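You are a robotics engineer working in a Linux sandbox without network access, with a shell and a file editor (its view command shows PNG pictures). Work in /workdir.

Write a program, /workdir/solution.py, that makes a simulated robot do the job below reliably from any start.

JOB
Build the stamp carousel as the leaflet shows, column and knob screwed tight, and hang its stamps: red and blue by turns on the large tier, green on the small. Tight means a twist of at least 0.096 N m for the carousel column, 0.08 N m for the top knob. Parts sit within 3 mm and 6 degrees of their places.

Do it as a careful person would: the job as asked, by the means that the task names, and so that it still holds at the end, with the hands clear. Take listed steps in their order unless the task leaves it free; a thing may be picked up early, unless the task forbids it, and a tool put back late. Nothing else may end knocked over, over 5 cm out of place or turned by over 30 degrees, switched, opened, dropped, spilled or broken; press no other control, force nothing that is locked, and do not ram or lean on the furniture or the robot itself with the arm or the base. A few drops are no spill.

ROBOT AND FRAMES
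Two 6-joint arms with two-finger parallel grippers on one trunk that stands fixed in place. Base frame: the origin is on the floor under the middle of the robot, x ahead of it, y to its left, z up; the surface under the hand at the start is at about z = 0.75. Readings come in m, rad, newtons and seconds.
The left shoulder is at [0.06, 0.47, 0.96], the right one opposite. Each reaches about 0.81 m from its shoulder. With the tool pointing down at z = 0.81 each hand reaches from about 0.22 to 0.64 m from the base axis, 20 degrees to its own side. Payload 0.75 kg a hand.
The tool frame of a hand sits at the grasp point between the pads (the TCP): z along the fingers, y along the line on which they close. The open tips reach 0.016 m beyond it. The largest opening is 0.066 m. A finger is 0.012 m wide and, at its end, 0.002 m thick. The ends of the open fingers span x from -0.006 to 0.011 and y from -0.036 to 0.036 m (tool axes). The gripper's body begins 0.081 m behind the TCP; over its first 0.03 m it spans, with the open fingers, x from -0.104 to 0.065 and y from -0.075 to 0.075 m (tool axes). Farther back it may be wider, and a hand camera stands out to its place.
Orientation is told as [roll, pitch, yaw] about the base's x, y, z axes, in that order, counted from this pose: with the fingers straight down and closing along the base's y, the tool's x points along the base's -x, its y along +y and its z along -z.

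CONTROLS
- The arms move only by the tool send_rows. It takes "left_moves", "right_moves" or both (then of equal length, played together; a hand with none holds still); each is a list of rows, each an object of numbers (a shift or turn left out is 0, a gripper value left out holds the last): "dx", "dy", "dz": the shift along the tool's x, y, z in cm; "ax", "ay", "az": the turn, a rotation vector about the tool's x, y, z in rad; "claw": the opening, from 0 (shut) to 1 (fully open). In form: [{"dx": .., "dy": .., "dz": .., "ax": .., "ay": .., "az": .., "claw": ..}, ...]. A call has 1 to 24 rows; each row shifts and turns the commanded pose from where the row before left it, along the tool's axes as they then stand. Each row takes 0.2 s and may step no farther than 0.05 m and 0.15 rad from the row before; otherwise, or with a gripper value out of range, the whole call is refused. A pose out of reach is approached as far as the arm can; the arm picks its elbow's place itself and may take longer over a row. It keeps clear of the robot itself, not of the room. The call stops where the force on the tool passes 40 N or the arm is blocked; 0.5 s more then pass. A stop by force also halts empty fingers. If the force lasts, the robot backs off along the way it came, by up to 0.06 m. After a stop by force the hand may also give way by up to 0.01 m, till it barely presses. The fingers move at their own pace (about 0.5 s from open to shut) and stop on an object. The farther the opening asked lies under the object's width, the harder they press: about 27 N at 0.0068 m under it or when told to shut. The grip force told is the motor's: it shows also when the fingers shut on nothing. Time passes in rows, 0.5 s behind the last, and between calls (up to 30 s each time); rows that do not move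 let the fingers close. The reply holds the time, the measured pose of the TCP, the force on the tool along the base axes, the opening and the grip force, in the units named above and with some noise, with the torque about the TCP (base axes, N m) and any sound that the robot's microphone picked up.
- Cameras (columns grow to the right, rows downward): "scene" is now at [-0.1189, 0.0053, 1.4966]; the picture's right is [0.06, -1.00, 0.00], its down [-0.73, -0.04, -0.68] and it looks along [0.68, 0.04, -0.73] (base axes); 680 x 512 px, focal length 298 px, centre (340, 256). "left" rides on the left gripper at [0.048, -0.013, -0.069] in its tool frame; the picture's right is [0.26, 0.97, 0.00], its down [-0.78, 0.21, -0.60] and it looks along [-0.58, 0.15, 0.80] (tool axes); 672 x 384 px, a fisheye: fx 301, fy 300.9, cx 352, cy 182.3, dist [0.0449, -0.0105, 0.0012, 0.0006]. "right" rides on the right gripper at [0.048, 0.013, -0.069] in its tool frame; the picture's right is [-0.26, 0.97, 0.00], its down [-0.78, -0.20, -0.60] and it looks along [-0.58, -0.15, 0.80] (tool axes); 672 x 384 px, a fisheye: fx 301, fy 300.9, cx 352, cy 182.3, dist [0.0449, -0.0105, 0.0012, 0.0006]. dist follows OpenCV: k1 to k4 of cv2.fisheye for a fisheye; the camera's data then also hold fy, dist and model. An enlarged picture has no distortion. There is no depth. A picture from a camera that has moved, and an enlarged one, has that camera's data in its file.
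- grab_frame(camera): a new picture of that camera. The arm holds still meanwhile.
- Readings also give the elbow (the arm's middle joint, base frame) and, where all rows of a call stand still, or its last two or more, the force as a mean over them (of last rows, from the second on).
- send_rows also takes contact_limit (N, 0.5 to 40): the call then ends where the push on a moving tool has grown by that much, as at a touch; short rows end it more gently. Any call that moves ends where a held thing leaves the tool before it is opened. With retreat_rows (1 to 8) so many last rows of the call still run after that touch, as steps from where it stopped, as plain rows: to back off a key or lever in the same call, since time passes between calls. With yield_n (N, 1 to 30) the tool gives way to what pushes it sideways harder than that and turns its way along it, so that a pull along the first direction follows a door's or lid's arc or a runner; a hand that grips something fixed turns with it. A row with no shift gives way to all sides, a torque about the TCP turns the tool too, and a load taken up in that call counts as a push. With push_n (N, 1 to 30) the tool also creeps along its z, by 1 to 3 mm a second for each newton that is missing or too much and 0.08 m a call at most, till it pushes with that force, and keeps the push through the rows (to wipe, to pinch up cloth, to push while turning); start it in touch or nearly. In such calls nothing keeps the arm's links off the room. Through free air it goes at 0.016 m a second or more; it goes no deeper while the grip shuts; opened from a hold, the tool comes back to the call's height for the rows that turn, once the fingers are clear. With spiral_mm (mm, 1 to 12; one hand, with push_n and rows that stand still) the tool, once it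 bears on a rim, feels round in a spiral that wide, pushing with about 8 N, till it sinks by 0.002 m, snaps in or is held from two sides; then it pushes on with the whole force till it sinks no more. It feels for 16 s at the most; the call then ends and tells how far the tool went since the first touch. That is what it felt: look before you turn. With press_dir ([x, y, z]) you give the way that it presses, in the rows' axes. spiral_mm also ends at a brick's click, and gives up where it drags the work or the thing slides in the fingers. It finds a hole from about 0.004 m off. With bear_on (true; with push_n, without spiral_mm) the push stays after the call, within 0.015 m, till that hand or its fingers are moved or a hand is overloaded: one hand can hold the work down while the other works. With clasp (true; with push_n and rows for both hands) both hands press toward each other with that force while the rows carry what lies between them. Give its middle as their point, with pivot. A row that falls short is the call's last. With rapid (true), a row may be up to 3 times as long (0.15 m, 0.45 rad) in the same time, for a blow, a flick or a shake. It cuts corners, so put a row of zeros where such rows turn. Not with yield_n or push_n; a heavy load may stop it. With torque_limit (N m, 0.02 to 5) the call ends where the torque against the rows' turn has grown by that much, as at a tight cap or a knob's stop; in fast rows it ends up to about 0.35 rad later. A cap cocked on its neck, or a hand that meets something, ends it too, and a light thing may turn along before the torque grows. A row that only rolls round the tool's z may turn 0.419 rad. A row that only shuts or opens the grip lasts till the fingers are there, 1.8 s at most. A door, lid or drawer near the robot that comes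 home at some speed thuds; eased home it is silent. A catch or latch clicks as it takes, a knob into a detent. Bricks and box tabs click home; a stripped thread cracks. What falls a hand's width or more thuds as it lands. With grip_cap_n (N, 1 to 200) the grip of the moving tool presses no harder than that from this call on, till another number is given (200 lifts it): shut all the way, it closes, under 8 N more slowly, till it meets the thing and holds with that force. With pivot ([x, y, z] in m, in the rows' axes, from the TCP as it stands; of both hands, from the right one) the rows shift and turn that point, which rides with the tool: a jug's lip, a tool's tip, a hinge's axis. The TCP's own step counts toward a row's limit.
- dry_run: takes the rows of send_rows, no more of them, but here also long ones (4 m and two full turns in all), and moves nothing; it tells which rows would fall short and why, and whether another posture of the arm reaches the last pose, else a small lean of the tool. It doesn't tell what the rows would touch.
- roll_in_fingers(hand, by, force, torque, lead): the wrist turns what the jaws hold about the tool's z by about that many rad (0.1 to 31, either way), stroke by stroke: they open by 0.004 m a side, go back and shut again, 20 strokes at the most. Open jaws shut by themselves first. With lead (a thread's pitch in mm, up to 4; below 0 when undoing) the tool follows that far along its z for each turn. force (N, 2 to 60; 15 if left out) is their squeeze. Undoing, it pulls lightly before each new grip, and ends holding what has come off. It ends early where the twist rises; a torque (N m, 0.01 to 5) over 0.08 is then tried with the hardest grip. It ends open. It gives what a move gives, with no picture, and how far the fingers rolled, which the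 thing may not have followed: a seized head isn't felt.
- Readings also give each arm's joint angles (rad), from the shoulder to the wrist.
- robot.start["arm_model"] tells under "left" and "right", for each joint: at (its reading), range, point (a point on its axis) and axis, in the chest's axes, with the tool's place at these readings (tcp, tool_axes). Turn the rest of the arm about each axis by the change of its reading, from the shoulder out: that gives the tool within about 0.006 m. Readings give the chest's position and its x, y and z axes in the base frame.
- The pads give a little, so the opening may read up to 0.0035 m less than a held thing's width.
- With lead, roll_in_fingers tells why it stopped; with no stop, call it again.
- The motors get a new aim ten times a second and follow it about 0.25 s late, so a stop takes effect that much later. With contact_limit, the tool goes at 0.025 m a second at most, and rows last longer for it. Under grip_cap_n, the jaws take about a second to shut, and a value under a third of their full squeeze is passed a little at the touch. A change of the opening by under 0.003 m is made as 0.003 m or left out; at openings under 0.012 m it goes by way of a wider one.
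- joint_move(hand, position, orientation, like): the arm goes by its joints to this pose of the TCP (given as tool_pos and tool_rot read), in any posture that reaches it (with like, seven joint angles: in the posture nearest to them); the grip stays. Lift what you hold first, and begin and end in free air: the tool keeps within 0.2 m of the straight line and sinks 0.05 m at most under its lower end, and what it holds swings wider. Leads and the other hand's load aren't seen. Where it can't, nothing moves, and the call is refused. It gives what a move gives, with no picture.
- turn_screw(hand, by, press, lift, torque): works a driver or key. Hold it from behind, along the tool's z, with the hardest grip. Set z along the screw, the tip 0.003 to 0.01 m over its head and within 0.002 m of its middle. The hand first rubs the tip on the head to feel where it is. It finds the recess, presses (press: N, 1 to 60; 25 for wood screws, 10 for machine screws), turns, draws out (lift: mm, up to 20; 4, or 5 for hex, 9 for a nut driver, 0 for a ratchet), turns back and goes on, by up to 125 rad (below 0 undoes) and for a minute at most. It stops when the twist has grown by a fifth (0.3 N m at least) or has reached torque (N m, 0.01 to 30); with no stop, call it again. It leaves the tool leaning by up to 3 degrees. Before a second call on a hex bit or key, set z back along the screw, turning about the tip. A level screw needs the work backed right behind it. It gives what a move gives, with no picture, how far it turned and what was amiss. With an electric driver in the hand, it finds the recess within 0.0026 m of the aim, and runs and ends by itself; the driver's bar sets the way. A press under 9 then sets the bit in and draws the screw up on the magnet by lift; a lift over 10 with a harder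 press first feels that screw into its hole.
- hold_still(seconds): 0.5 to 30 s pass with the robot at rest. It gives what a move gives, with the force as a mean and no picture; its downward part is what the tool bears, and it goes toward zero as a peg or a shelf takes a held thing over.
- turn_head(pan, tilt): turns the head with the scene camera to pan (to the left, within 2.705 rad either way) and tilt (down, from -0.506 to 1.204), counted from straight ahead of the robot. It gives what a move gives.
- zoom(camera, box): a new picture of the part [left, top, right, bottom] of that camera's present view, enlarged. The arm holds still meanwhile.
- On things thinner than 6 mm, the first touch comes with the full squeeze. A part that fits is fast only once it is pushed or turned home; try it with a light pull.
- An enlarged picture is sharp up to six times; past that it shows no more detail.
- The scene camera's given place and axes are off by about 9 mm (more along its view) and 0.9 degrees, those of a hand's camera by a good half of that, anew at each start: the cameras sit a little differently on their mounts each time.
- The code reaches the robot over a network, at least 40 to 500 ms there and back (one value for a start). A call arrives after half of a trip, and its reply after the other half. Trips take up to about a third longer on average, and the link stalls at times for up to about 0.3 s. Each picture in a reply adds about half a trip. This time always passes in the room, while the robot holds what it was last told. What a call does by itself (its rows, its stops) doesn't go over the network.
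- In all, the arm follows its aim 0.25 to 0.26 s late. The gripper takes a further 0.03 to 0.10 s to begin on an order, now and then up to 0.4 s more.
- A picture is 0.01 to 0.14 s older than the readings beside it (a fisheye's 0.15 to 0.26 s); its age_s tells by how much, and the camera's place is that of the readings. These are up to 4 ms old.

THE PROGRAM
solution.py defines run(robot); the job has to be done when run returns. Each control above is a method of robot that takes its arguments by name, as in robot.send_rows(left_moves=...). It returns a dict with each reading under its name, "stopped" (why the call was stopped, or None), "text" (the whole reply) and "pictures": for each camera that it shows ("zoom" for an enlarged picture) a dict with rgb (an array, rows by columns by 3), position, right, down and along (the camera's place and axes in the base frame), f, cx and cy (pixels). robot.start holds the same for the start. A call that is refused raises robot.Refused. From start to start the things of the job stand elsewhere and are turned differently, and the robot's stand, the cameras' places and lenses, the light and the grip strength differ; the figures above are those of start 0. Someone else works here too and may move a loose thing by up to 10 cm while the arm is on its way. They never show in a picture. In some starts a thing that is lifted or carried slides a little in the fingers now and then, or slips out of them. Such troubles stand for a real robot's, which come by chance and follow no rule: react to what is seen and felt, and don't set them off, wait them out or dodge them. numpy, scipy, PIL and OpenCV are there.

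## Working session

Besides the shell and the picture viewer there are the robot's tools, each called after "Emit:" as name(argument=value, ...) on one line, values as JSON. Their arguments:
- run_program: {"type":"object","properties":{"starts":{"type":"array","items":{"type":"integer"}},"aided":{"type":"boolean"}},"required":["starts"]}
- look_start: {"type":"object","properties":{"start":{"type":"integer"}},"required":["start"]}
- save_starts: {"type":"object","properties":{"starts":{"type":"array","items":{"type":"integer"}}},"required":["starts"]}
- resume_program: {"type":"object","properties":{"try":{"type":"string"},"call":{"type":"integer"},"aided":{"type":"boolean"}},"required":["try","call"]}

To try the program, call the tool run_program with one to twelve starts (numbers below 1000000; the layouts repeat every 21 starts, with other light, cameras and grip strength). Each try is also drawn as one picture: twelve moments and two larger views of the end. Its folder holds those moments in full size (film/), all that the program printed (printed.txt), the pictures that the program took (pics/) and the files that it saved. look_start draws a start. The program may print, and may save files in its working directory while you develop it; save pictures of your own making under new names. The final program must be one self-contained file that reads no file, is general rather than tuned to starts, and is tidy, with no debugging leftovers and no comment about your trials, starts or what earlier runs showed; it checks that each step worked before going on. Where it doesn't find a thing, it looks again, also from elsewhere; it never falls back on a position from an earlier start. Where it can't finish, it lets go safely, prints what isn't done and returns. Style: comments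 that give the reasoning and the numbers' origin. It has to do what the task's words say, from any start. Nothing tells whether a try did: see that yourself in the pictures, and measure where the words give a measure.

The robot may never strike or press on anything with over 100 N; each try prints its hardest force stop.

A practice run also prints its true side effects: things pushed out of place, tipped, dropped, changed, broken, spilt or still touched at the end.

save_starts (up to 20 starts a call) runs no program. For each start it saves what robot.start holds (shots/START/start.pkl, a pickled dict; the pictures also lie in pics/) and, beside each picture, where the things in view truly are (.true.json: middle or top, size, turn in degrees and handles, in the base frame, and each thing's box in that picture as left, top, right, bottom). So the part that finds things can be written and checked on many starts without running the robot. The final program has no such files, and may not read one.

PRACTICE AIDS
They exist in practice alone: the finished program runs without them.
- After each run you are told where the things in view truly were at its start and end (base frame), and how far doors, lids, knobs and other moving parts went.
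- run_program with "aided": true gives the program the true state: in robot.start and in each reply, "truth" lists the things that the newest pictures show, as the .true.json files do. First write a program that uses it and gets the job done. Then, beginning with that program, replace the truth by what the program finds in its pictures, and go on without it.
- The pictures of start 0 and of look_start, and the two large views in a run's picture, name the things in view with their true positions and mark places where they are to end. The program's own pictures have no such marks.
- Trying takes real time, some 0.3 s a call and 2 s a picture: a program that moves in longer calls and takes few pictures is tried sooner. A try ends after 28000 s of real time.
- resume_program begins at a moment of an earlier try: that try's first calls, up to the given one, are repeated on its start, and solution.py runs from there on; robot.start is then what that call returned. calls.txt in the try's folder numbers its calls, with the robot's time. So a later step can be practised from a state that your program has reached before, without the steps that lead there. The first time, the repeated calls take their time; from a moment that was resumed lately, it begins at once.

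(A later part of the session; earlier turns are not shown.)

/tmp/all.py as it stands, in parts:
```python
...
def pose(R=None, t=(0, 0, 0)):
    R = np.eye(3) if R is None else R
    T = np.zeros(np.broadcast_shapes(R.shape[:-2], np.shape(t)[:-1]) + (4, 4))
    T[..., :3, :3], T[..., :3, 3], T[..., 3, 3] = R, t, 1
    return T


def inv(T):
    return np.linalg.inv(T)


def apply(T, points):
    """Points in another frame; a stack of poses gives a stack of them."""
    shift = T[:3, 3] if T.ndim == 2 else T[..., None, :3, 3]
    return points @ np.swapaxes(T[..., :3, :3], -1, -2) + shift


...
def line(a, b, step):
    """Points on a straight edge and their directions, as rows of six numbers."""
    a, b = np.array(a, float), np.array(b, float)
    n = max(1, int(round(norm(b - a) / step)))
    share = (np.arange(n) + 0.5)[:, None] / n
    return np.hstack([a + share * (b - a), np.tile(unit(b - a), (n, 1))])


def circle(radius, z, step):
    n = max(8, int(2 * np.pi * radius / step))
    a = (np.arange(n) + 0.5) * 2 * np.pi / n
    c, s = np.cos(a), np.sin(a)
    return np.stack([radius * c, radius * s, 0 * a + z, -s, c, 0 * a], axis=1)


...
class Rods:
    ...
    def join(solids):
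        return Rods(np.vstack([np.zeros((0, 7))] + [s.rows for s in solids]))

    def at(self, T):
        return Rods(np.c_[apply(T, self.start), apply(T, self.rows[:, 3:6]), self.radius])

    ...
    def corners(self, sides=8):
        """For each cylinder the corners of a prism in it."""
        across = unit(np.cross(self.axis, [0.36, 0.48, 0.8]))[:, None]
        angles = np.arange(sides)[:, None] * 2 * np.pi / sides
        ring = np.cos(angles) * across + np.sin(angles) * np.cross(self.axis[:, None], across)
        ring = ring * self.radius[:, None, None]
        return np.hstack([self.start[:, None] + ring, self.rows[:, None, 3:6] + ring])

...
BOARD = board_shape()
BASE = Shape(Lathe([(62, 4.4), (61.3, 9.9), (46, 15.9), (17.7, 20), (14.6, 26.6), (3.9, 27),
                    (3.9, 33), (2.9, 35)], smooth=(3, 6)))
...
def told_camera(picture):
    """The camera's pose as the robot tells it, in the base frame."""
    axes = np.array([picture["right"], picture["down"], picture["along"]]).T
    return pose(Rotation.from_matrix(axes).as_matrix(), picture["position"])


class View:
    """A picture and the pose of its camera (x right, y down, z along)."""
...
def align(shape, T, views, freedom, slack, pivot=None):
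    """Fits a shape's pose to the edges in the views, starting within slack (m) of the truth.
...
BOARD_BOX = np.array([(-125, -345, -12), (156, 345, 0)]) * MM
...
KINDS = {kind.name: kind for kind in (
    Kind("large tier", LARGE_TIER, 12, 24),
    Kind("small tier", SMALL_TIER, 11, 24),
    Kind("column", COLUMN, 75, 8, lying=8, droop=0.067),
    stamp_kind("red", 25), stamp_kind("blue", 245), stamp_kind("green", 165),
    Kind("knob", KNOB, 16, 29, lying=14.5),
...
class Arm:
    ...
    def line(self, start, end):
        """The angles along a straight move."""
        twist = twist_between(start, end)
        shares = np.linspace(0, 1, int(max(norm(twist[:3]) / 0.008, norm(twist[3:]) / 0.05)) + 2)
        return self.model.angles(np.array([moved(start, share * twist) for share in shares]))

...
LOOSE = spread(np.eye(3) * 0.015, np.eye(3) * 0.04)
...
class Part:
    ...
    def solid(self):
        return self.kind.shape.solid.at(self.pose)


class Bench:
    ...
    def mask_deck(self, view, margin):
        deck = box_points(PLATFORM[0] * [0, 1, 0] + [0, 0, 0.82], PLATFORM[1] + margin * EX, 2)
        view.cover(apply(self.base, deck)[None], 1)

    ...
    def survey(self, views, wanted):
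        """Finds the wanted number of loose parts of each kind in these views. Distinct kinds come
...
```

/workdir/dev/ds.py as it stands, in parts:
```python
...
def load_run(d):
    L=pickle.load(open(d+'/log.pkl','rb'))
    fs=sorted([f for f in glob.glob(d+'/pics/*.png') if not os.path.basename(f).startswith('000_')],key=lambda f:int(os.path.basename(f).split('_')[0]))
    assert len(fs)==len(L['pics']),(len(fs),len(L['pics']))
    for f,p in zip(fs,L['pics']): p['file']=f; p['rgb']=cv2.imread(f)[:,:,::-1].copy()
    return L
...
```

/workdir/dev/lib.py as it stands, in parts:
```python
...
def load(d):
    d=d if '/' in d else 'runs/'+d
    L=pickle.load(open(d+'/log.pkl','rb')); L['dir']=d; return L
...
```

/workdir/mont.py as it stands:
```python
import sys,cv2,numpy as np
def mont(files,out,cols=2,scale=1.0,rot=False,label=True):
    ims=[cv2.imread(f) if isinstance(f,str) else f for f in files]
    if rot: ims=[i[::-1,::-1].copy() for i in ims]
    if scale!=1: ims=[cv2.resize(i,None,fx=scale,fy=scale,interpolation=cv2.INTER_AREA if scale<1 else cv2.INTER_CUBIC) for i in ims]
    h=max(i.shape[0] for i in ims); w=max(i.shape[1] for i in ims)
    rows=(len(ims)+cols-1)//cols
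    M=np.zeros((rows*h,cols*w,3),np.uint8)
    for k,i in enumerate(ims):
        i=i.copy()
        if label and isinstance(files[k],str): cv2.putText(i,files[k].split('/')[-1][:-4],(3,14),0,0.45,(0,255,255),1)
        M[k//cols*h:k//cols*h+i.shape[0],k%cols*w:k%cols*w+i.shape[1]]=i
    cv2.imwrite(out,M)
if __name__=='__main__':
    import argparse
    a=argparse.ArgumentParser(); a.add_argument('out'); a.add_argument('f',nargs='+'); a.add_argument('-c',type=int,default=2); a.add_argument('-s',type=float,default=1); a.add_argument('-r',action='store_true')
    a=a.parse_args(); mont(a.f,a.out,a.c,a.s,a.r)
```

```bash
cd /workdir && cat src/p8_handling.py src/p9_job.py src/z_dev.py dev/common.py dev/x7.py dev/x8.py dev/fake.py dev/dry.py dev/r.py dev/lib.py
```

```text
# --------------------------------------------------------------------------------------
# Handling. A part is held across its axis; the tool's lean against that axis is chosen so that
# it suits both where the part is and where it is going.
# --------------------------------------------------------------------------------------
PAD = np.array([1.5, 0, 11]) * MM       # between the pads, 5 mm behind the fingertips
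SPINS = pose(turn(np.arange(24)[:, None] * EZ * np.pi / 12))
LEANS = np.radians([0, 10, 20, 30, 40, 50, 60, -10, -20, -35, -50])
Plan = namedtuple("Plan", "cost arm hold")


def hold_with(kind, lean):
    """The pose in the tool frame of a part that is gripped with this lean."""
    return pose(tool_axes(0, lean).T, PAD) @ pose(t=-kind.grip * EZ)


def lifted(T, *heights):
    return shifted(T, np.array(heights)[:, None] * EZ)


def nearest_spin(T, goal):
    """The pose with goal's origin and axis that takes the least turning from T."""
    return pose(turn(swing(T[:3, 2], goal[:3, 2])) @ T[:3, :3], goal[:3, 3])


class Hands(Bench):
    def __init__(self, robot):
        super().__init__(robot)
        self.busy = None                        # the arm that is out; the other one is parked

    def use(self, arm):
        if self.busy not in (None, arm):
            self.park(self.busy)
        self.busy = arm

    # ---- planning

    def strain(self, arm, tools):
        """For runs of tool poses, a cost that grows toward the ends of the arm's reach and with
        the turning of its wrist; infinite where the fingers don't close level."""
        q = arm.model.angles(tools)
        ease = arm.model.ease(q).min(-1)
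        cost = 0.1 / (np.abs(ease) + 0.03) + 0.1 * (q[:, 0, 3] ** 2 + 0.5 * q[:, 0, 5] ** 2)
        return np.where((ease > 0.03) & (np.abs(tools[:, 0, 2, 1]) < 0.1), cost, np.inf)

    def best_run(self, arm, tools, gap, obstacles):
        """The cost and the index of the best of some runs of tool poses."""
        strains = self.strain(arm, tools)
        best = np.inf, 0
        for k in np.argsort(strains):
            if strains[k] >= best[0]:
                break
            room = self.clearance(arm, arm.model.angles(tools[k]), gap, obstacles).min()
            if room > 2 * MM:
                best = min(best, (strains[k] + 4 * MM / min(room, 0.015), k))
        return best

    def approach(self, arm, part, hold):
        """The cost of gripping a resting part in this hold, and the tool's poses from the grip
        up to where the fingertips are over the part."""
        kind, poses = part.kind, part.pose @ SPINS
        if kind.twin_ends:
            poses = np.vstack([poses, poses @ pose(turn(np.pi * EX), 2 * kind.middle)])
        poses = poses[poses[:, 2, 2] > -0.5] if kind.twin_ends else poses
        tools = poses @ inv(hold)
        tips = apply(tools, finger_corners(kind.width)[:, 0].reshape(-1, 3))[..., 2].min(1)
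        rise = np.clip(ground(part.middle) + 2 * MM - tips, 0, 4 * MM)
        over = part.solid.corners()[..., 2].max() + 0.014 - tips
        runs = shifted(tools[:, None], np.linspace(rise, over, 3, axis=1)[..., None] * EZ)
        cost, k = self.best_run(arm, runs, kind.width + 0.014, self.obstacles(part))
        return cost, runs[k]

    def plan(self, part, suits):
        """The best arm and hold, given what each would cost at the goal."""
        best = Plan(np.inf, None, None)
        for lean in sorted(LEANS, key=lambda lean: abs(lean - part.kind.lean)):
            hold, cost = hold_with(part.kind, lean), 2 * (lean - part.kind.lean) ** 2
            for arm in self.arms:
                total = cost + self.approach(arm, part, hold)[0] if cost < best.cost else np.inf
                total += suits(arm, hold) if total < best.cost else np.inf
                if total < best.cost:
                    best = Plan(total, arm, hold)
        return best

    # ---- looking from close by

    def screened(self, view, *but):
        """The view, with the known parts but these as things that hide others."""
        parts = [part for part in self.loose + self.fitted if part not in but]
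        view.screens[1:] = [Rods.join([part.kind.shape.core.at(part.pose) for part in parts])]
        return view

    @staticmethod
    def close_up(arm, points=None):
        view = arm.look(points)
        view.screens = [Fingers(arm.tool, arm.gap)]
        return view

    def find_resting(self, part, view):
        """Refits a part that is about where it was."""
        shape, upright = part.kind.shape, part.pose[2, 2] > 0.9
        turns = [0.1 * EZ] if shape.period or not upright else []
        fit = locate(shape, part.pose, self.screened(view, part),
                     spread([4 * MM * EX, 4 * MM * EY, 0.3 * MM * EZ], turns), part.middle)
        show("resting " + part.kind.name, view, shape, fit)  # dev
        note("resting", name=part.kind.name, was=part.pose, now=fit.pose, score=fit.score, seen=fit.seen)  # dev
        if fit.score < 0.55 or fit.seen < 0.3:
            raise Trouble(f"the {part.kind.name} isn't where it was")
        part.pose = fit.pose

    def find_held(self, arm, part, view):
        """Measures how a part sits in the fingers. They centre it, but it may slide between them
        and swing about the line that joins them."""
        shape, tool = part.kind.shape, arm.tool
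        x, y, z = tool[:3, :3].T
        T = tool @ part.hold
        spin = [0.08 * T[:3, 2]] if shape.period else []
        freedom = spread([1.5 * MM * x, 0.5 * MM * y, 1.5 * MM * z],
                         [0.02 * np.cross(y, T[:3, 2]), 0.06 * y] + spin)
        fit = locate(shape, T, self.screened(view, part), freedom, apply(tool, PAD))
        show("held " + part.kind.name, view, shape, fit)  # dev
        note("held", name=part.kind.name, was=part.hold, now=inv(tool) @ fit.pose, score=fit.score, seen=fit.seen)  # dev
        if fit.score < 0.5:
            raise Trouble(f"the {part.kind.name} isn't to be seen in the fingers")
        part.hold, part.pose = inv(tool) @ fit.pose, fit.pose

    # ---- picking and carrying

    def pick(self, part, plan):
        arm, kind = plan.arm, part.kind
        self.use(arm)
        run = self.approach(arm, part, plan.hold)[1]
        self.travel(arm, run[-1], self.obstacles(), gap=kind.width + 0.014)
        before = part.pose
        self.find_resting(part, self.close_up(arm))
        if part.pose[2, 2] > 0.9:
            run = shifted(run, part.pose[:3, 3] - before[:3, 3])
        else:
            run = part.pose @ inv(before) @ run
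        arm.move(run[-1], run[0])
        arm.settle(run[0])
        arm.grip(0)
        part.hold = inv(arm.tool) @ part.pose
        part.hold[1, 3] -= apply(part.hold, kind.grip * EZ)[1]
        note("gripped", name=kind.name, gap=arm.gap, miss=arm.miss(run[0]), hold=part.hold)  # dev
        if not -5 * MM < arm.gap - kind.width < 2 * MM:
            raise Trouble(f"the fingers missed the {kind.name}")
        arm.move(shifted(arm.tool, 0.02 * EZ))

    def carry(self, arm, part, tool):
        load = apply(part.hold, part.kind.shape.solid.corners(6).reshape(-1, 3))
        self.travel(arm, tool, self.obstacles(part), load=load)
        part.pose = arm.tool @ part.hold

    def let_go(self, arm, part, rise):
        """Opens the fingers a little and draws them up."""
        arm.grip(part.kind.width + 0.009)
        part.pose, part.hold = arm.tool @ part.hold, None
        arm.move(shifted(arm.tool, rise * EZ))


# --------------------------------------------------------------------------------------
# The carousel. Heights are over the board, from the parts' own sizes.
# --------------------------------------------------------------------------------------
BOSS, STUD_TIP = 27 * MM, 35 * MM
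SHOULDER, ROD_TIP = BOSS + 140.6 * MM, BOSS + COLUMN.height


class Builder(Hands):
    def __init__(self, robot):
        super().__init__(robot)
        self.stand = np.eye(4)                  # the pose of the carousel's base

    def on_axis(self, *heights):
        return lifted(self.stand, *heights)

    def sight_stack(self, view, held=None):
        """Refits where the base stands, with all that is on it. Measured in the same picture as
        a held part, the camera's own error drops out."""
        local = inv(self.stand)
        stack = Shape(BASE, *[Placed(part.kind.shape, local @ part.pose) for part in self.fitted])
        fit = align(stack, self.stand, [self.screened(view, *self.fitted)],
                    spread([1.5 * MM * EX, 1.5 * MM * EY, 0.5 * MM * EZ]), 3 * MM)
        show("stack", view, stack, fit)  # dev
        note("stack", now=fit.pose, score=fit.score, seen=fit.seen)  # dev
        if fit.score > 0.5:
            for part in self.fitted:
                part.pose = fit.pose @ local @ part.pose
            self.stand = fit.pose

    def over_pin(self, arm, part, tip):
        """Brings a held part 8 mm over the tip of the stud or the rod and lines it up."""
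        hover = self.on_axis(tip + 8 * MM)
        runs = self.on_axis(tip + 8 * MM, tip - 8 * MM) @ SPINS[:, None] @ inv(part.hold)
        self.carry(arm, part, runs[self.best_run(arm, runs, arm.gap, self.obstacles(part))[1], 0])
        corners = np.vstack([part.solid.corners().reshape(-1, 3), self.on_axis(tip - 0.03)[:, :3, 3]])
        view = self.close_up(arm, corners)
        self.find_held(arm, part, view)
        view = self.close_up(arm)
        self.find_held(arm, part, view)
        self.sight_stack(view)
        return nearest_spin(part.pose, self.stand) @ inv(part.hold)


# ---- development hooks (left out of the final program)
import pickle, time, traceback, os
LOG = []; COUNT = dict(call=0, pic=0, t=0.0, show=0); T0 = time.time()
def note(tag, **kw):
    LOG.append(dict(tag=tag, call=COUNT['call'], pic=COUNT['pic'], t=COUNT['t'], real=time.time() - T0, **pickle.loads(pickle.dumps(kw))))
def show(tag, view, shape, fit, size=360):
    P, uv, _ = view.trace(shape, fit.pose, 3); uv = uv[view.sees(P)]
    note('fit', what=tag, pose=fit.pose, score=fit.score, seen=fit.seen, camera=view.camera, n=COUNT['show'])
    if not len(uv): uv = np.array([[0, 0], view.size])
    c = (uv.min(0) + uv.max(0)) / 2; s = size / ((uv.max(0) - uv.min(0)).max() * 1.25 + 20)
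    M = np.array([[s, 0, size / 2 - s * c[0]], [0, s, size / 2 - s * c[1]]])
    im = cv2.warpAffine((255 * (view.rgb[:, :, ::-1] / 255.) ** 0.7).astype(np.uint8), M, (size, size), flags=cv2.INTER_CUBIC)
    for p in uv @ M[:, :2].T + M[:, 2]: cv2.circle(im, (int(round(p[0])), int(round(p[1]))), 1, (255, 0, 255), -1)
    cv2.putText(im, f"{COUNT['show']} c{COUNT['call']} {tag} {fit.score:.2f} {fit.seen:.2f}", (3, 14), 0, 0.45, (0, 255, 255))
    SHOWN.append(cv2.imencode('.jpg', im, [1, 85])[1]); COUNT['show'] += 1
SHOWN = []
class Logged:
    def __init__(s, robot): s._r = robot; s.start = robot.start; s.Refused = robot.Refused
    def __getattr__(s, name):
        def call(**kw):
            r = getattr(s._r, name)(**kw); COUNT['call'] += 1; COUNT['pic'] += len(r.get('pictures') or {}); COUNT['t'] = r.get('t', COUNT['t'])
            note('call', name=name, kw=kw, reply={k: (v if k != 'pictures' else {c: {a: b for a, b in p.items() if a != 'rgb'} for c, p in v.items()}) for k, v in r.items()})
            return r
        return call
def logged(main):
    def run(robot):
        proxy = Logged(robot)
        try: main(proxy)
        except Exception: tb = traceback.format_exc(); note('crash', text=tb); print(tb[-700:])
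        finally:
            start = {k: (v if k != 'pictures' else {c: {a: b for a, b in p.items() if a != 'rgb'} for c, p in v.items()}) for k, v in proxy.start.items()}
            pickle.dump(dict(log=LOG, shown=SHOWN, start=start), open('log.pkl', 'wb'))
    return run
def checkpoint(b, label):
    parts = lambda ps: [(p.kind.name, p.pose, p.score, p.hold) for p in ps]
    note('state', label=label, state=dict(base=b.base, stand=b.stand, loose=parts(b.loose), fitted=parts(b.fitted), busy=b.busy and b.busy.name,
         arms=[dict(aim=a.aim, sag=a.sag, errors=a.model.errors, sightings=a.model.sightings, tips=a.model.tips_seen, reply={k: v for k, v in a.reply.items() if k != 'pictures'}) for a in b.arms]))
def restore(robot, blob, cls):
    import base64, zlib
    d = pickle.loads(zlib.decompress(base64.b64decode(blob))) if isinstance(blob, str) else blob
    start, s = d['start'], d['state']
    for c, p in start['pictures'].items(): p['rgb'] = np.zeros((512, 680, 3) if c == 'scene' else (384, 672, 3), np.uint8)
    robot.start = start
    b = cls(robot); b.base, b.stand = s['base'], s['stand']
    def parts(ps):
        out = []
        for n, T, sc, h in ps: out.append(Part(KINDS[n], T, sc)); out[-1].hold = h
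        return out
    b.loose, b.fitted = parts(s['loose']), parts(s['fitted'])
    for a, x in zip(b.arms, s['arms']):
        a.aim, a.sag, a.model.errors, a.model.sightings, a.model.tips_seen, a.model.base = x['aim'], x.get('sag', SAG.copy()), x['errors'], x['sightings'], x['tips'], b.base
        a.take(x['reply'])
        if a.name == s['busy']: b.busy = a
    return b
def peek(b, z0=0.0, z1=0.2, r=0.05):
    v = b.scene(box_points((-r, -r, z0), (r, r, z1), 1)); im = v.rgb[:, :, ::-1].copy()
    cv2.putText(im, f"{COUNT['show']} c{COUNT['call']}", (3, 14), 0, 0.45, (0, 255, 255))
    SHOWN.append(cv2.imencode('.jpg', cv2.resize(im, (478, 360), interpolation=cv2.INTER_AREA)[:, 59:419], [1, 85])[1]); note('fit', what='peek', score=0, seen=0, n=COUNT['show']); COUNT['show'] += 1
ALL={'large tier':1,'small tier':1,'column':1,'red stamp':4,'blue stamp':4,'green stamp':4,'knob':1,'bush':2,'sleeve':1}
def begin(robot, arms=(1,0)):
    if STATE: return restore(robot,STATE,Builder)
    b=Builder(robot)
    for arm in b.arms[::-1]: arm.anchor(b.parking(arm))
    b.loose=b.survey(b.find_board(),ALL)
    for k in arms: b.calibrate(b.arms[k])
    checkpoint(b,'calibrated')
    return b
def named(b,n): return [p for p in b.loose if p.kind.name==n][0]
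def where(arm,part,tag):
    P=arm.tool@part.hold; r=arm.reply
    note('where',what=tag,p=P[:3,3]*1000,axis=P[:3,2],f=r[arm.name+'_force'],tq=r[arm.name+'_ft_torque'],gap=arm.gap,q=arm.q,text=r['text'],stopped=r['stopped'])
def run(robot):
    b=begin(robot); col=named(b,'column'); arm=b.arms[0]
    b.stand=pose(t=(-.0112,.0015,0)); col.pose=shifted(b.stand,.0293*EZ); b.loose.remove(col); b.fitted.append(col); col.hold=np.eye(4)
    arm.aim=arm.q; arm.grip(0.04); arm.move(shifted(arm.tool,.11*EZ)); arm.anchor(arm.chain.tool(arm.q))
    sh=apply(b.base,arm.chain.shoulder); yaw=bearing(-sh)
    for dy,z,back in ((0.5,.075,.04),(1.2,.075,.04),(0.5,.19,.03)):
        C=np.array([pose(tool_axes(yaw+dy+e,l),b.stand[:3,3]+z*EZ-back*heading(yaw+dy+e)) for e in(0,.2,-.2,-1,-1.4) for l in(.6,.7,.8)])
        cost,k=b.best_run(arm,C[:,None],OPEN,b.obstacles()); print(cost,k)
        b.travel(arm,C[k],b.obstacles(),gap=OPEN); v=b.close_up(arm); b.sight_stack(v)
        arm.look(apply(b.stand,box_points((-.015,-.015,.018),(.015,.015,.068),1) if z<.1 else box_points((-.01,-.01,.155),(.01,.01,.185),1)))
    hold=hold_with(col.kind,0); T=pose(turn(yaw*EZ),col.pose[:3,3])@inv(hold)
    b.travel(arm,shifted(T,.1*EZ),b.obstacles(),gap=.024); arm.move(T); arm.settle(T); arm.look(); arm.grip(0); col.hold=hold; where(arm,col,'gripped')
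    checkpoint(b,'regripped')
    def still(): arm.send([{'dx':0.0}]*3)
    def roll(by,n):
        for k in range(n):
            arm.send(arm.rows([arm.aim+[0,0,0,0,0,by]])+[{'dx':0.0}]*2); where(arm,col,f'lag {1e3*(arm.aim-arm.q)[5]:.0f} roll {arm.q[5]:.3f}')
    hexbox=apply(b.stand,box_points((-.03,-.03,.018),(.03,.03,.068),1))
    arm.look(hexbox); roll(.01,4); roll(.1,3); arm.look(hexbox)
    roll(-.02,1)
    for k in range(4):
        arm.send(arm.rows([arm.chain.angles(shifted(arm.chain.tool(arm.aim),-.005*EZ))])+[{'dx':0.0}]*3); where(arm,col,f'press {5*k+5}')
    arm.look(hexbox); roll(.01,4); roll(.1,3); arm.look(hexbox)
def run(robot):
    b=begin(robot); col=named(b,'column'); arm=b.arms[0]
    b.stand=pose(t=(-.0108,.0014,0)); col.pose=pose(turn(np.radians(10)*EZ),b.stand[:3,3]+BOSS*EZ); b.loose.remove(col); b.fitted.append(col); col.hold=np.eye(4)
    arm.aim=arm.q; arm.grip(0.04); arm.move(shifted(arm.tool,.11*EZ)); arm.anchor(arm.chain.tool(arm.q))
    hold=pose(tool_axes(0,0.75).T,PAD)@pose(t=-.022*EZ)
    def runs():
        out=[]
        for k in range(6):
            T=col.pose@pose(turn((k*np.pi/3+np.pi/6)*EZ))@inv(hold)
            out.append([shifted(T,-.035*T[:3,2]),T,moved(T,-.75*TURN_Z,b.stand[:3,3])])
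        return np.array(out)
    cost,k=b.best_run(arm,runs(),.036,b.obstacles()); print(cost,k)
    for n in range(1):
        b.travel(arm,runs()[k,0],b.obstacles(),gap=.04); v=b.close_up(arm)
        f=locate(COLUMN,col.pose,v,spread([EX*.002,EY*.002,EZ*.001],[EZ*.22]),col.middle); show('hex',v,COLUMN,f); col.pose=f.pose; note('say',text=f'hex {f.score:.2f} {f.pose[:3,3]*1e3} {np.degrees(bearing(f.pose[:3,0]))}')
    b.stand=pose(t=col.pose[:3,3]*[1,1,0])
    T=runs()[k,1]; arm.move(T); arm.settle(T)
    def hexlook():
        v=b.close_up(arm)
        f=locate(COLUMN,arm.tool@col.hold,v,spread([EX*.002,EY*.002,EZ*.001],[EZ*.1]),col.middle); show('hex',v,COLUMN,f); note('say',text=f'hex {f.score:.2f} {(f.pose[:3,3]*1e3).round(1)} {np.degrees(bearing(f.pose[:3,0])):.1f} hand {np.degrees(bearing((arm.tool@col.hold)[:3,0])):.1f}')
    col.hold=inv(arm.tool)@col.pose
    for held in (0,1):
        if held: arm.move(T); arm.settle(T); arm.grip(0); col.hold=inv(arm.tool)@col.pose; where(arm,col,'gripped'); hexlook()
        for n in range(15):
            a=.05*(n+1); q=arm.model.angles(moved(T,-a*TURN_Z,b.stand[:3,3]))
            arm.send(arm.rows(np.linspace(arm.aim,arm.borne(q),4)[1:]))
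            m=np.array(arm.reply['left_ft_torque']); where(arm,col,f'a {a:.2f} lag {(1e3*(q-arm.q)).round()}')
            if held and n%3==2: hexlook()
"""kinematic stand-in: rows are followed exactly, pictures are blank. exec after lib.py"""
class Fake:
    Refused=RuntimeError
    def __init__(s,start,replies=None):
        s.start=start; s.t=0; s.calls=0; s.T={}; s.gap={}; s.width=lambda name:0; s.floor=lambda name,T:T
        for k,n in enumerate(('left','right')):
            r=replies[k] if replies else start
            s.T[n]=pose(Rotation.from_euler('xyz',r[n+'_tool_rot']).as_matrix()@TOOL_DOWN,r[n+'_tool_pos']); s.gap[n]=r[n+'_finger_gap']
    def reply(s,**more):
        s.calls+=1; r=dict(t=s.t,stopped=None,text='',pictures={})
        for n,T in s.T.items():
            r.update({n+'_tool_pos':T[:3,3].copy(),n+'_tool_rot':Rotation.from_matrix(T[:3,:3]@TOOL_DOWN).as_euler('xyz'),n+'_finger_gap':s.gap[n],n+'_joint angles':[0]*7,n+'_force':[0,0,0],n+'_ft_torque':[0,0,0],n+'_grip_force':0})
        r.update(more); return r
    def send_rows(s,left_moves=None,right_moves=None,**kw):
        for n,rows in (('left',left_moves),('right',right_moves)):
            assert rows is None or 1<=len(rows)<=24
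            for r in rows or []:
                d=np.array([r.get(k,0) for k in('dx','dy','dz')])/100; a=np.array([r.get(k,0) for k in('ax','ay','az')])
                assert np.isfinite(d).all() and norm(d)<=.05 and (norm(a)<=.15 or (norm(a[:2])==0 and norm(a)<=.419)),r
                s.T[n]=s.T[n]@pose(turn(a),d); s.t+=.2
                if 'claw' in r: assert 0<=r['claw']<=1; s.gap[n]=max(r['claw']*OPEN,s.width(n) if r['claw']==0 else 0)
        s.t+=.8; return s.reply()
    def joint_move(s,hand,position,orientation,like=None):
        s.T[hand]=pose(Rotation.from_euler('xyz',orientation).as_matrix()@TOOL_DOWN,position); s.t+=2; return s.reply()
    def hold_still(s,seconds): s.t+=seconds; return s.reply()
def blind():
    global peek,show
    Arm.look=lambda arm,points=None: View(arm.lens,arm.model.camera(arm.q))
    Hands.find_resting=Hands.find_held=Builder.sight_stack=lambda *a,**k:None
    peek=show=lambda *a,**k:None
"""dry.py xN.py RUN:label - an experiment on the stand-in"""
exec(open('/workdir/dev/lib.py').read()); exec(open('/workdir/dev/fake.py').read()); exec(open('/workdir/dev/common.py').read())
exec(compile(open(sys.argv[1]).read(),sys.argv[1],'exec')); d,label=sys.argv[2].split(':'); L=load(d)
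st=[l for l in tagged(L,'state') if l['label']==label][-1]['state']; STATE=dict(start=L['start'],state=st); blind()
F=Fake(L['start'],[a['reply'] for a in st['arms']]); F.width=lambda n: float(sys.argv[3])*MM if len(sys.argv)>3 else 0
run(F); print('ok',round(F.t),'s',F.calls,'calls')
"""r.py RUN [first last]: summary of a run's log + montage of shown fits in /tmp/a.png"""
exec(open('/workdir/dev/lib.py').read())
L=load(sys.argv[1]); c0=int(sys.argv[2]) if len(sys.argv)>2 else 0; c1=int(sys.argv[3]) if len(sys.argv)>3 else 10**6
np.set_printoptions(precision=1,suppress=True,linewidth=220)
idx=[]
for l in L['log']:
    if not c0<=l['call']<=c1: continue
    t=l['tag']; h=f"c{l['call']} t{l['t']:.0f}"
    if t=='fit' and l['what'] not in('board','fingers'): idx.append(l['n'])
    if t in('resting','held'):
        k=KINDS[l['name']]; g=k.grip*EZ
        print(h,t,l['name'],f"{l['score']:.2f} {l['seen']:.2f}",'grip',apply(l['now'],g)*1e3,'d',(apply(l['now'],g)-apply(l['was'],g))*1e3,'rot',np.degrees(twist_between(l['was'],l['now'])[3:]))
    elif t=='stack': print(h,t,f"{l['score']:.2f} {l['seen']:.2f}",l['now'][:3,3]*1e3)
    elif t=='gripped': print(h,t,l['name'],f"gap {l['gap']*1e3:.1f}",'miss',l['miss']*1e3)
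    elif t=='where': print(h,l['what'],l['p'],'tilt',np.degrees(l['axis'][:2]),'f',np.array(l['f']),'tq',l['tq'],f"gap {l['gap']*1e3:.1f}",l['stopped'] or '',' | '.join(x for x in l['text'].split('\n') if not x.startswith(('t:','left_','right_','chest','head pan','left joints','right joints'))))
    elif t=='state': print(h,'STATE',l['label'])
    elif t=='crash': print(h,l['text'][-300:])
    elif t=='say': print(h,l['text'])
idx=idx[-24:]
if idx: shown(L,idx,cols=min(4,len(idx)) if len(idx)<=12 else 6,scale=1 if len(idx)<=12 else 0.75)
import sys,os,pickle,glob,json,time
os.environ.setdefault('OMP_NUM_THREADS','1'); os.environ.setdefault('OPENBLAS_NUM_THREADS','1')
sys.path.insert(0,'/workdir/dev'); sys.path.insert(0,'/workdir')
_SRC="".join(open(f).read() for f in sorted(glob.glob("/workdir/src/p*.py")))+open("/workdir/src/z_dev.py").read(); open("/tmp/all.py","w").write(_SRC); exec(compile(_SRC,"/tmp/all.py","exec"))
from ds import load_run
from mont import mont
np.set_printoptions(precision=2,suppress=True,linewidth=220)
def canvas(v,scale=1): return cv2.resize((255*(v.rgb[:,:,::-1]/255.)**0.7).astype(np.uint8),None,fx=scale,fy=scale,interpolation=cv2.INTER_CUBIC)
def paint(im,v,shape,T,scale=1,col=(255,0,255),spacing=3,text=None):
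    P,uv,_=v.trace(shape,T,spacing); uv=uv[v.sees(P)]
    for p in (uv+.5)*scale-.5: cv2.circle(im,(int(round(p[0])),int(round(p[1]))),int(scale>1),col,-1)
    if text and len(uv): cv2.putText(im,text,(int(uv[:,0].max()*scale),int(uv[:,1].min()*scale)+8),0,0.4,col)
    return im
def crop(v,shape,T,size=400,pad=15,col=(255,0,255),text=None):
    P,uv,_=v.trace(shape,T,3); ok=v.sees(P); c=(uv.min(0)+uv.max(0))/2; w=(uv.max(0)-uv.min(0)).max()+2*pad; s=size/w
    M=np.array([[s,0,size/2-s*c[0]],[0,s,size/2-s*c[1]]]); im=cv2.warpAffine(canvas(v),M,(size,size),flags=cv2.INTER_CUBIC)
    for p in uv[ok]@M[:,:2].T+M[:,2]: cv2.circle(im,(int(round(p[0])),int(round(p[1]))),1 if size>300 else 0,col,-1)
    if text: cv2.putText(im,text,(3,14),0,0.45,(0,255,255))
    return im
def load(d):
    d=d if '/' in d else 'runs/'+d
    L=pickle.load(open(d+'/log.pkl','rb')); L['dir']=d; return L
def tagged(L,tag): return [l for l in L['log'] if l['tag']==tag]
def shown(L,idx,out='/tmp/a.png',cols=4,scale=1): mont([cv2.imdecode(L['shown'][i],1) for i in idx],out,cols,scale)
def picfiles(L):
    f=sorted([f for f in glob.glob(L['dir']+'/pics/*.png') if not os.path.basename(f).startswith('000_')],key=lambda f:int(os.path.basename(f).split('_')[0]))
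    return f[len(f)-tagged(L,'call')[-1]['pic']:]
def hand_view(L,call):
    l=[l for l in tagged(L,'look') if l['call']==call][0]; v=view_of(L,call); v.screens=[Fingers(l['tool'],l['gap'])]; return v,l['tool']
def view_of(L,call,camera=None):
    """the View of the picture taken by that call (1-based), with the camera pose that the program used"""
    c=[l for l in L['log'] if l['tag']=='call' and l['call']==call][0]; p=dict(list(c['reply']['pictures'].values())[0]); p['rgb']=cv2.imread(picfiles(L)[c['pic']-1])[:,:,::-1].copy()
    return View(p,camera if camera is not None else [l for l in tagged(L,'look') if l['call']==call][0]['camera'])
```

View /workdir/start0/pics/000_scene.png

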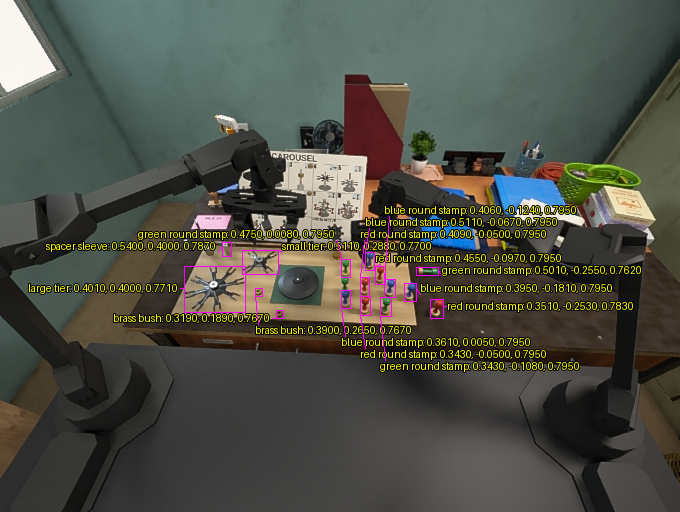

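```bash
cd /workdir && cat dev/t_survey.py; ls runs; ls /tmp/*.pkl 2>/dev/null; cat show_truth.py; cat dev/ed.py
```

```text
exec(open('/workdir/dev/lib.py').read())
B=pickle.load(open('/tmp/boards.pkl','rb'))
PLAT=np.array([[(x,y,.833) for x in(0.05,.18) for y in(-.6,.6)]])
TN={'brass bush':'bush','spacer sleeve':'sleeve'}
def views(n):
    L=load_run(f'runs/005_start{n}'); V=[View(p,told_camera(p)) for p in L['pics'][1:]]
    for v in V: v.cover(PLAT+[.016,0,0],1)
    f=align(BOARD,pose(t=B[n][:3,3]),V,spread(np.eye(3)*.015,np.eye(3)*.03),.015); T=inv(f.pose)
    for v in V: v.camera=T@v.camera; v.covered[:]=0; v.cover(apply(T,PLAT),1); v.cover(BASE.solid.corners(24),1); v.discount(BOARD,np.eye(4))
    tr={}
    for p in L['pics']:
        for t in p['truth']: tr[tuple(t['centre'])]=t
    lt=[t for t in tr.values() if t['name']=='large tier'][0]; O=np.array([lt['centre'][0]+.029,lt['centre'][1]-.25,.762])
    return V,[(TN.get(t['name'],t['name'].replace(' round','')),np.array(t['centre'])-O,t['tilt']) for t in tr.values()]+[('column',np.array([.1135,.3143,.075]),0),('knob',np.array([.112,-.112,.011]),0)],f
if __name__=='__main__':
  for n in map(int,sys.argv[1:]):
    V,tr,f=views(n); print('==',n,round(f.score,2),np.degrees(rotvec(f.pose[:3,:3])))
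    for name,k in KINDS.items():
        t=time.time(); mine=[x for x in tr if x[0]==name]; out=[]
        for rest in k.rests[:1+any(x[2]>45 for x in mine)]:
            F=search(k,rest,V,CELLS,10 if 'stamp' in name or 'tier' in name else 20); false=[]
            for f in F:
                c=apply(f.pose,k.middle); d=min(norm(c-x[1]) if (x[2]>45)==(rest[2,2]<.5) else 9 for x in mine)
                if d<.006: out.append(f'{merit(f):.2f}({d*1e3:.1f})'); 
                else: false.append(f'{merit(f):.2f}@{c[0]*1e3:.0f},{c[1]*1e3:.0f}')
                if d<.006 or merit(f)>.8:
                    for v in V: v.cover(k.shape.solid.at(f.pose).corners(),1)
            out.append('| F '+' '.join(false[:2]))
        v=clearest(V,mine[0][1]); col=v.colour(mine[0][1]+EZ*(k.grip-k.middle[2]))
        if 'stamp' not in name and 'tier' not in name or n==12: print(f'{name:12s}{len(mine)} {time.time()-t:4.1f}s',*out,f' hue {np.degrees(bearing(col)):.0f} {norm(col):.2f}' if k.hue else '')
002_start1
003_start0
004_start0
005_start0
005_start12
005_start14
005_start16
005_start19
005_start2
005_start3
005_start5
005_start7
005_start9
006_start0
006_start13
007_start0
007_start1
008_start0
008_start1
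009_start13
009_start2
009_start7
010_start0
010_start1
011_start1
012_start1
013_start1
014_start1
/tmp/boards.pkl
/tmp/camposes.pkl
/tmp/e0.pkl
/tmp/kin.pkl
/tmp/poses.pkl
/tmp/views0.pkl
import json,sys,glob
for s in map(int,sys.argv[1:]):
    seen={}
    for cam in ['scene','left','right']:
        d=json.load(open(f'shots/{s}/pics/000_{cam}.true.json'))
        for k,v in d.items():
            if isinstance(v,list):
                for x in v: seen[(x['name'],tuple(x.get('centre',x.get('top',[]))))]=x
    print('--',s,len(seen))
    print('; '.join(f"{k[0].replace(' round stamp','')} {k[1][0]:.3f},{k[1][1]:.3f},{x['foot_top_z'][0]:.3f}"+(f" T{x['tilt']}" if x['tilt'] else '')+(f" y{x['yaw']:.0f}" if 'tier' in k[0] else '') for k,x in sorted(seen.items())))
def sub(f,a,b):
    f='/workdir/src/'+f if '/' not in f else f
    s=open(f).read(); assert s.count(a)==1,(f,s.count(a),a); open(f,'w').write(s.replace(a,b))
def between(f,a,b,new):
    """replace from the start of a up to the start of b (b=None: to the end)"""
    f='/workdir/src/'+f if '/' not in f else f
    s=open(f).read(); assert s.count(a)==1,(f,s.count(a),a); i=s.index(a); j=len(s) if b is None else s.index(b,i+1)
    open(f,'w').write(s[:i]+new+s[j:])
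```

```bash
cd /workdir && cat > dev/mk_layouts.py <<'E'
exec(open('/workdir/dev/lib.py').read())
B=pickle.load(open('/tmp/boards.pkl','rb'))
ALL={'large tier':1,'small tier':1,'column':1,'red stamp':4,'blue stamp':4,'green stamp':4,'knob':1,'bush':2,'sleeve':1}
class R: pass
for n in map(int,sys.argv[1:]):
    r=R(); r.start=pickle.load(open(f'shots/{n}/start.pkl','rb')); b=Bench(r)
    L=load_run(f'runs/005_start{n}'); V=[View(p,told_camera(p)) for p in L['pics'][1:]]
    for v in V: b.mask_deck(v,.02)
    f=align(BOARD,pose(t=B[n][:3,3]),V,LOOSE,.015); b.base=inv(f.pose)
    for v in V: v.camera=b.base@v.camera; v.covered[:]=0
    t=time.time(); P=b.survey(V,ALL)
    print(n,len(P),f'{time.time()-t:.0f}s',' '.join(f'{p.kind.name[:3]}{p.score:.2f}'+('L' if p.pose[2,2]<.9 else '') for p in P),flush=True)
    pickle.dump(dict(base=b.base,parts=[(p.kind.name,p.pose,p.score) for p in P]),open(f'/workdir/dev/lay{n}.pkl','wb'))
E
(python3 dev/mk_layouts.py 0 12 14 16 19 > /tmp/l1.txt 2>&1 &  python3 dev/mk_layouts.py 2 3 5 7 9 > /tmp/l2.txt 2>&1; wait); cat /tmp/l1.txt /tmp/l2.txt
```

```text
0 19 33s lar0.87 sma0.87 red0.91 red0.88 red0.87 red0.86 blu0.87 blu0.86 blu0.85 blu0.82 gre0.90 gre0.88 gre0.83 kno0.87 bus0.95 bus0.92 sle0.85 gre0.77L col0.69
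12 19 40s lar0.90 sma0.89 red0.92 red0.91 red0.81 red0.80 blu0.91 blu0.90 blu0.88 gre0.93 gre0.89 gre0.89 gre0.88 kno0.90 bus0.95 bus0.88 blu0.74L col0.56L sle0.62L
14 19 38s lar0.92 sma0.92 red0.90 red0.90 red0.90 red0.86 blu0.93 blu0.91 blu0.88 blu0.86 gre0.94 gre0.93 gre0.91 gre0.91 kno0.91 bus0.96 bus0.91 col0.71L sle0.61L
16 19 33s lar0.88 sma0.89 red0.91 red0.88 red0.88 red0.88 blu0.89 blu0.88 blu0.86 blu0.85 gre0.92 gre0.89 gre0.86 gre0.80 kno0.89 bus0.93 sle0.84 bus0.77L col0.64
19 19 16s lar0.83 col0.78 red0.88 red0.88 red0.86 red0.85 blu0.89 blu0.86 blu0.85 blu0.84 gre0.88 gre0.86 gre0.86 gre0.83 kno0.88 bus0.90 bus0.81 sle0.88 sma0.58
2 19 34s lar0.88 sma0.89 red0.92 red0.91 red0.89 red0.88 blu0.92 blu0.90 blu0.89 blu0.89 gre0.91 gre0.90 gre0.89 gre0.87 kno0.95 bus0.94 sle0.82 bus0.88L col0.67L
3 19 24s lar0.88 sma0.90 col0.76 red0.92 red0.91 red0.89 red0.84 blu0.92 blu0.90 blu0.90 blu0.83 gre0.93 gre0.92 gre0.89 gre0.89 kno0.88 bus0.96 bus0.95 sle0.77L
5 19 17s lar0.85 sma0.85 col0.72 red0.89 red0.89 red0.86 red0.83 blu0.88 blu0.85 blu0.83 blu0.82 gre0.93 gre0.86 gre0.82 gre0.81 kno0.93 bus0.90 bus0.81 sle0.79
7 19 29s lar0.91 sma0.90 red0.92 red0.90 red0.89 red0.82 blu0.91 blu0.90 blu0.90 blu0.90 gre0.92 gre0.90 gre0.89 gre0.81 kno0.90 bus0.93 bus0.88 sle0.78 col0.55
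9 19 18s lar0.89 sma0.87 col0.78 red0.90 red0.90 red0.80 blu0.89 blu0.84 blu0.83 blu0.82 gre0.90 gre0.90 gre0.89 gre0.73 kno0.89 bus0.92 bus0.86 sle0.82 red0.74L
```

```bash
cd /workdir && cat > dev/top.py <<'E'
def topview(base,parts,label='',s=0.62,extra=()):
    W,H=int(1000*s),int(520*s); im=np.full((H,W,3),255,np.uint8)
    px=lambda p:np.c_[(0.47-p[...,1].ravel())*1000*s,(0.2-p[...,0].ravel())*1000*s].round().astype(np.int32)
    cv2.rectangle(im,tuple(map(int,px(BOARD_BOX[0])[0])),tuple(map(int,px(BOARD_BOX[1])[0])),(150,150,150))
    cv2.line(im,*[tuple(map(int,p)) for p in px(apply(base,np.array([(.18,-.8,0),(.18,.8,0)])))],(0,0,0))
    for y in(.47,-.47): cv2.circle(im,tuple(map(int,px(apply(base,np.array([(.06,y,0)])))[0])),6,(0,0,0),-1)
    C={'red':(0,0,220),'blu':(220,60,0),'gre':(0,160,0)}
    for n,S in [('base',BASE.solid)]+[(n,KINDS[n].shape.solid.at(T)) for n,T,*_ in parts]:
        for c in S.corners(16): cv2.fillConvexPoly(im,cv2.convexHull(px(c)),C.get(n[:3],(200,200,200) if n=='base' else (0,150,200) if n in('bush','knob') else (200,0,200) if n=='column' else (90,90,90)))
    cv2.putText(im,label,(3,14),0,.5,(0,0,0)); return im
E
cat > /tmp/t.py <<'E'
exec(open('/workdir/dev/lib.py').read()); exec(open('/workdir/dev/top.py').read())
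ims=[]
for n in (0,2,3,5,7,9,12,14,16,19):
    d=pickle.load(open(f'dev/lay{n}.pkl','rb')); ims.append(topview(d['base'],d['parts'],str(n)))
    print(n,[(k,(T[:3,3]*1e3).round()) for k,T,s in d['parts'] if k in('column','sleeve','knob')])
mont(ims,'/tmp/a.png',2,1)
E
python3 /tmp/t.py
```

```text
0 [('knob', array([ 112., -112.,    0.])), ('sleeve', array([110., 250.,   0.])), ('column', array([111., 313.,   0.]))]
2 [('knob', array([126., -19.,   0.])), ('sleeve', array([108., 389., -12.])), ('column', array([ 194., -381.,    1.]))]
3 [('column', array([112., 314.,   0.])), ('knob', array([ 119., -116.,    0.])), ('sleeve', array([113., 348.,  -4.]))]
5 [('column', array([112., 313.,   0.])), ('knob', array([ 125., -107.,    0.])), ('sleeve', array([111., 250.,   0.]))]
7 [('knob', array([ 107., -100.,    0.])), ('sleeve', array([123., 357., -12.])), ('column', array([111., 313.,   0.]))]
9 [('column', array([111., 313.,   0.])), ('knob', array([132., -54.,   0.])), ('sleeve', array([149., 386., -12.]))]
12 [('knob', array([ 120., -108.,    0.])), ('column', array([ 188., -430.,    1.])), ('sleeve', array([125., 327.,   8.]))]
14 [('knob', array([ 107., -100.,    0.])), ('column', array([ 193., -394.,    1.])), ('sleeve', array([ 175., -571.,   -4.]))]
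16 [('knob', array([ 107., -100.,    0.])), ('sleeve', array([139., 408., -12.])), ('column', array([111., 313.,   0.]))]
19 [('column', array([111., 313.,  -0.])), ('knob', array([ 107., -100.,    0.])), ('sleeve', array([138., 378., -12.]))]
```

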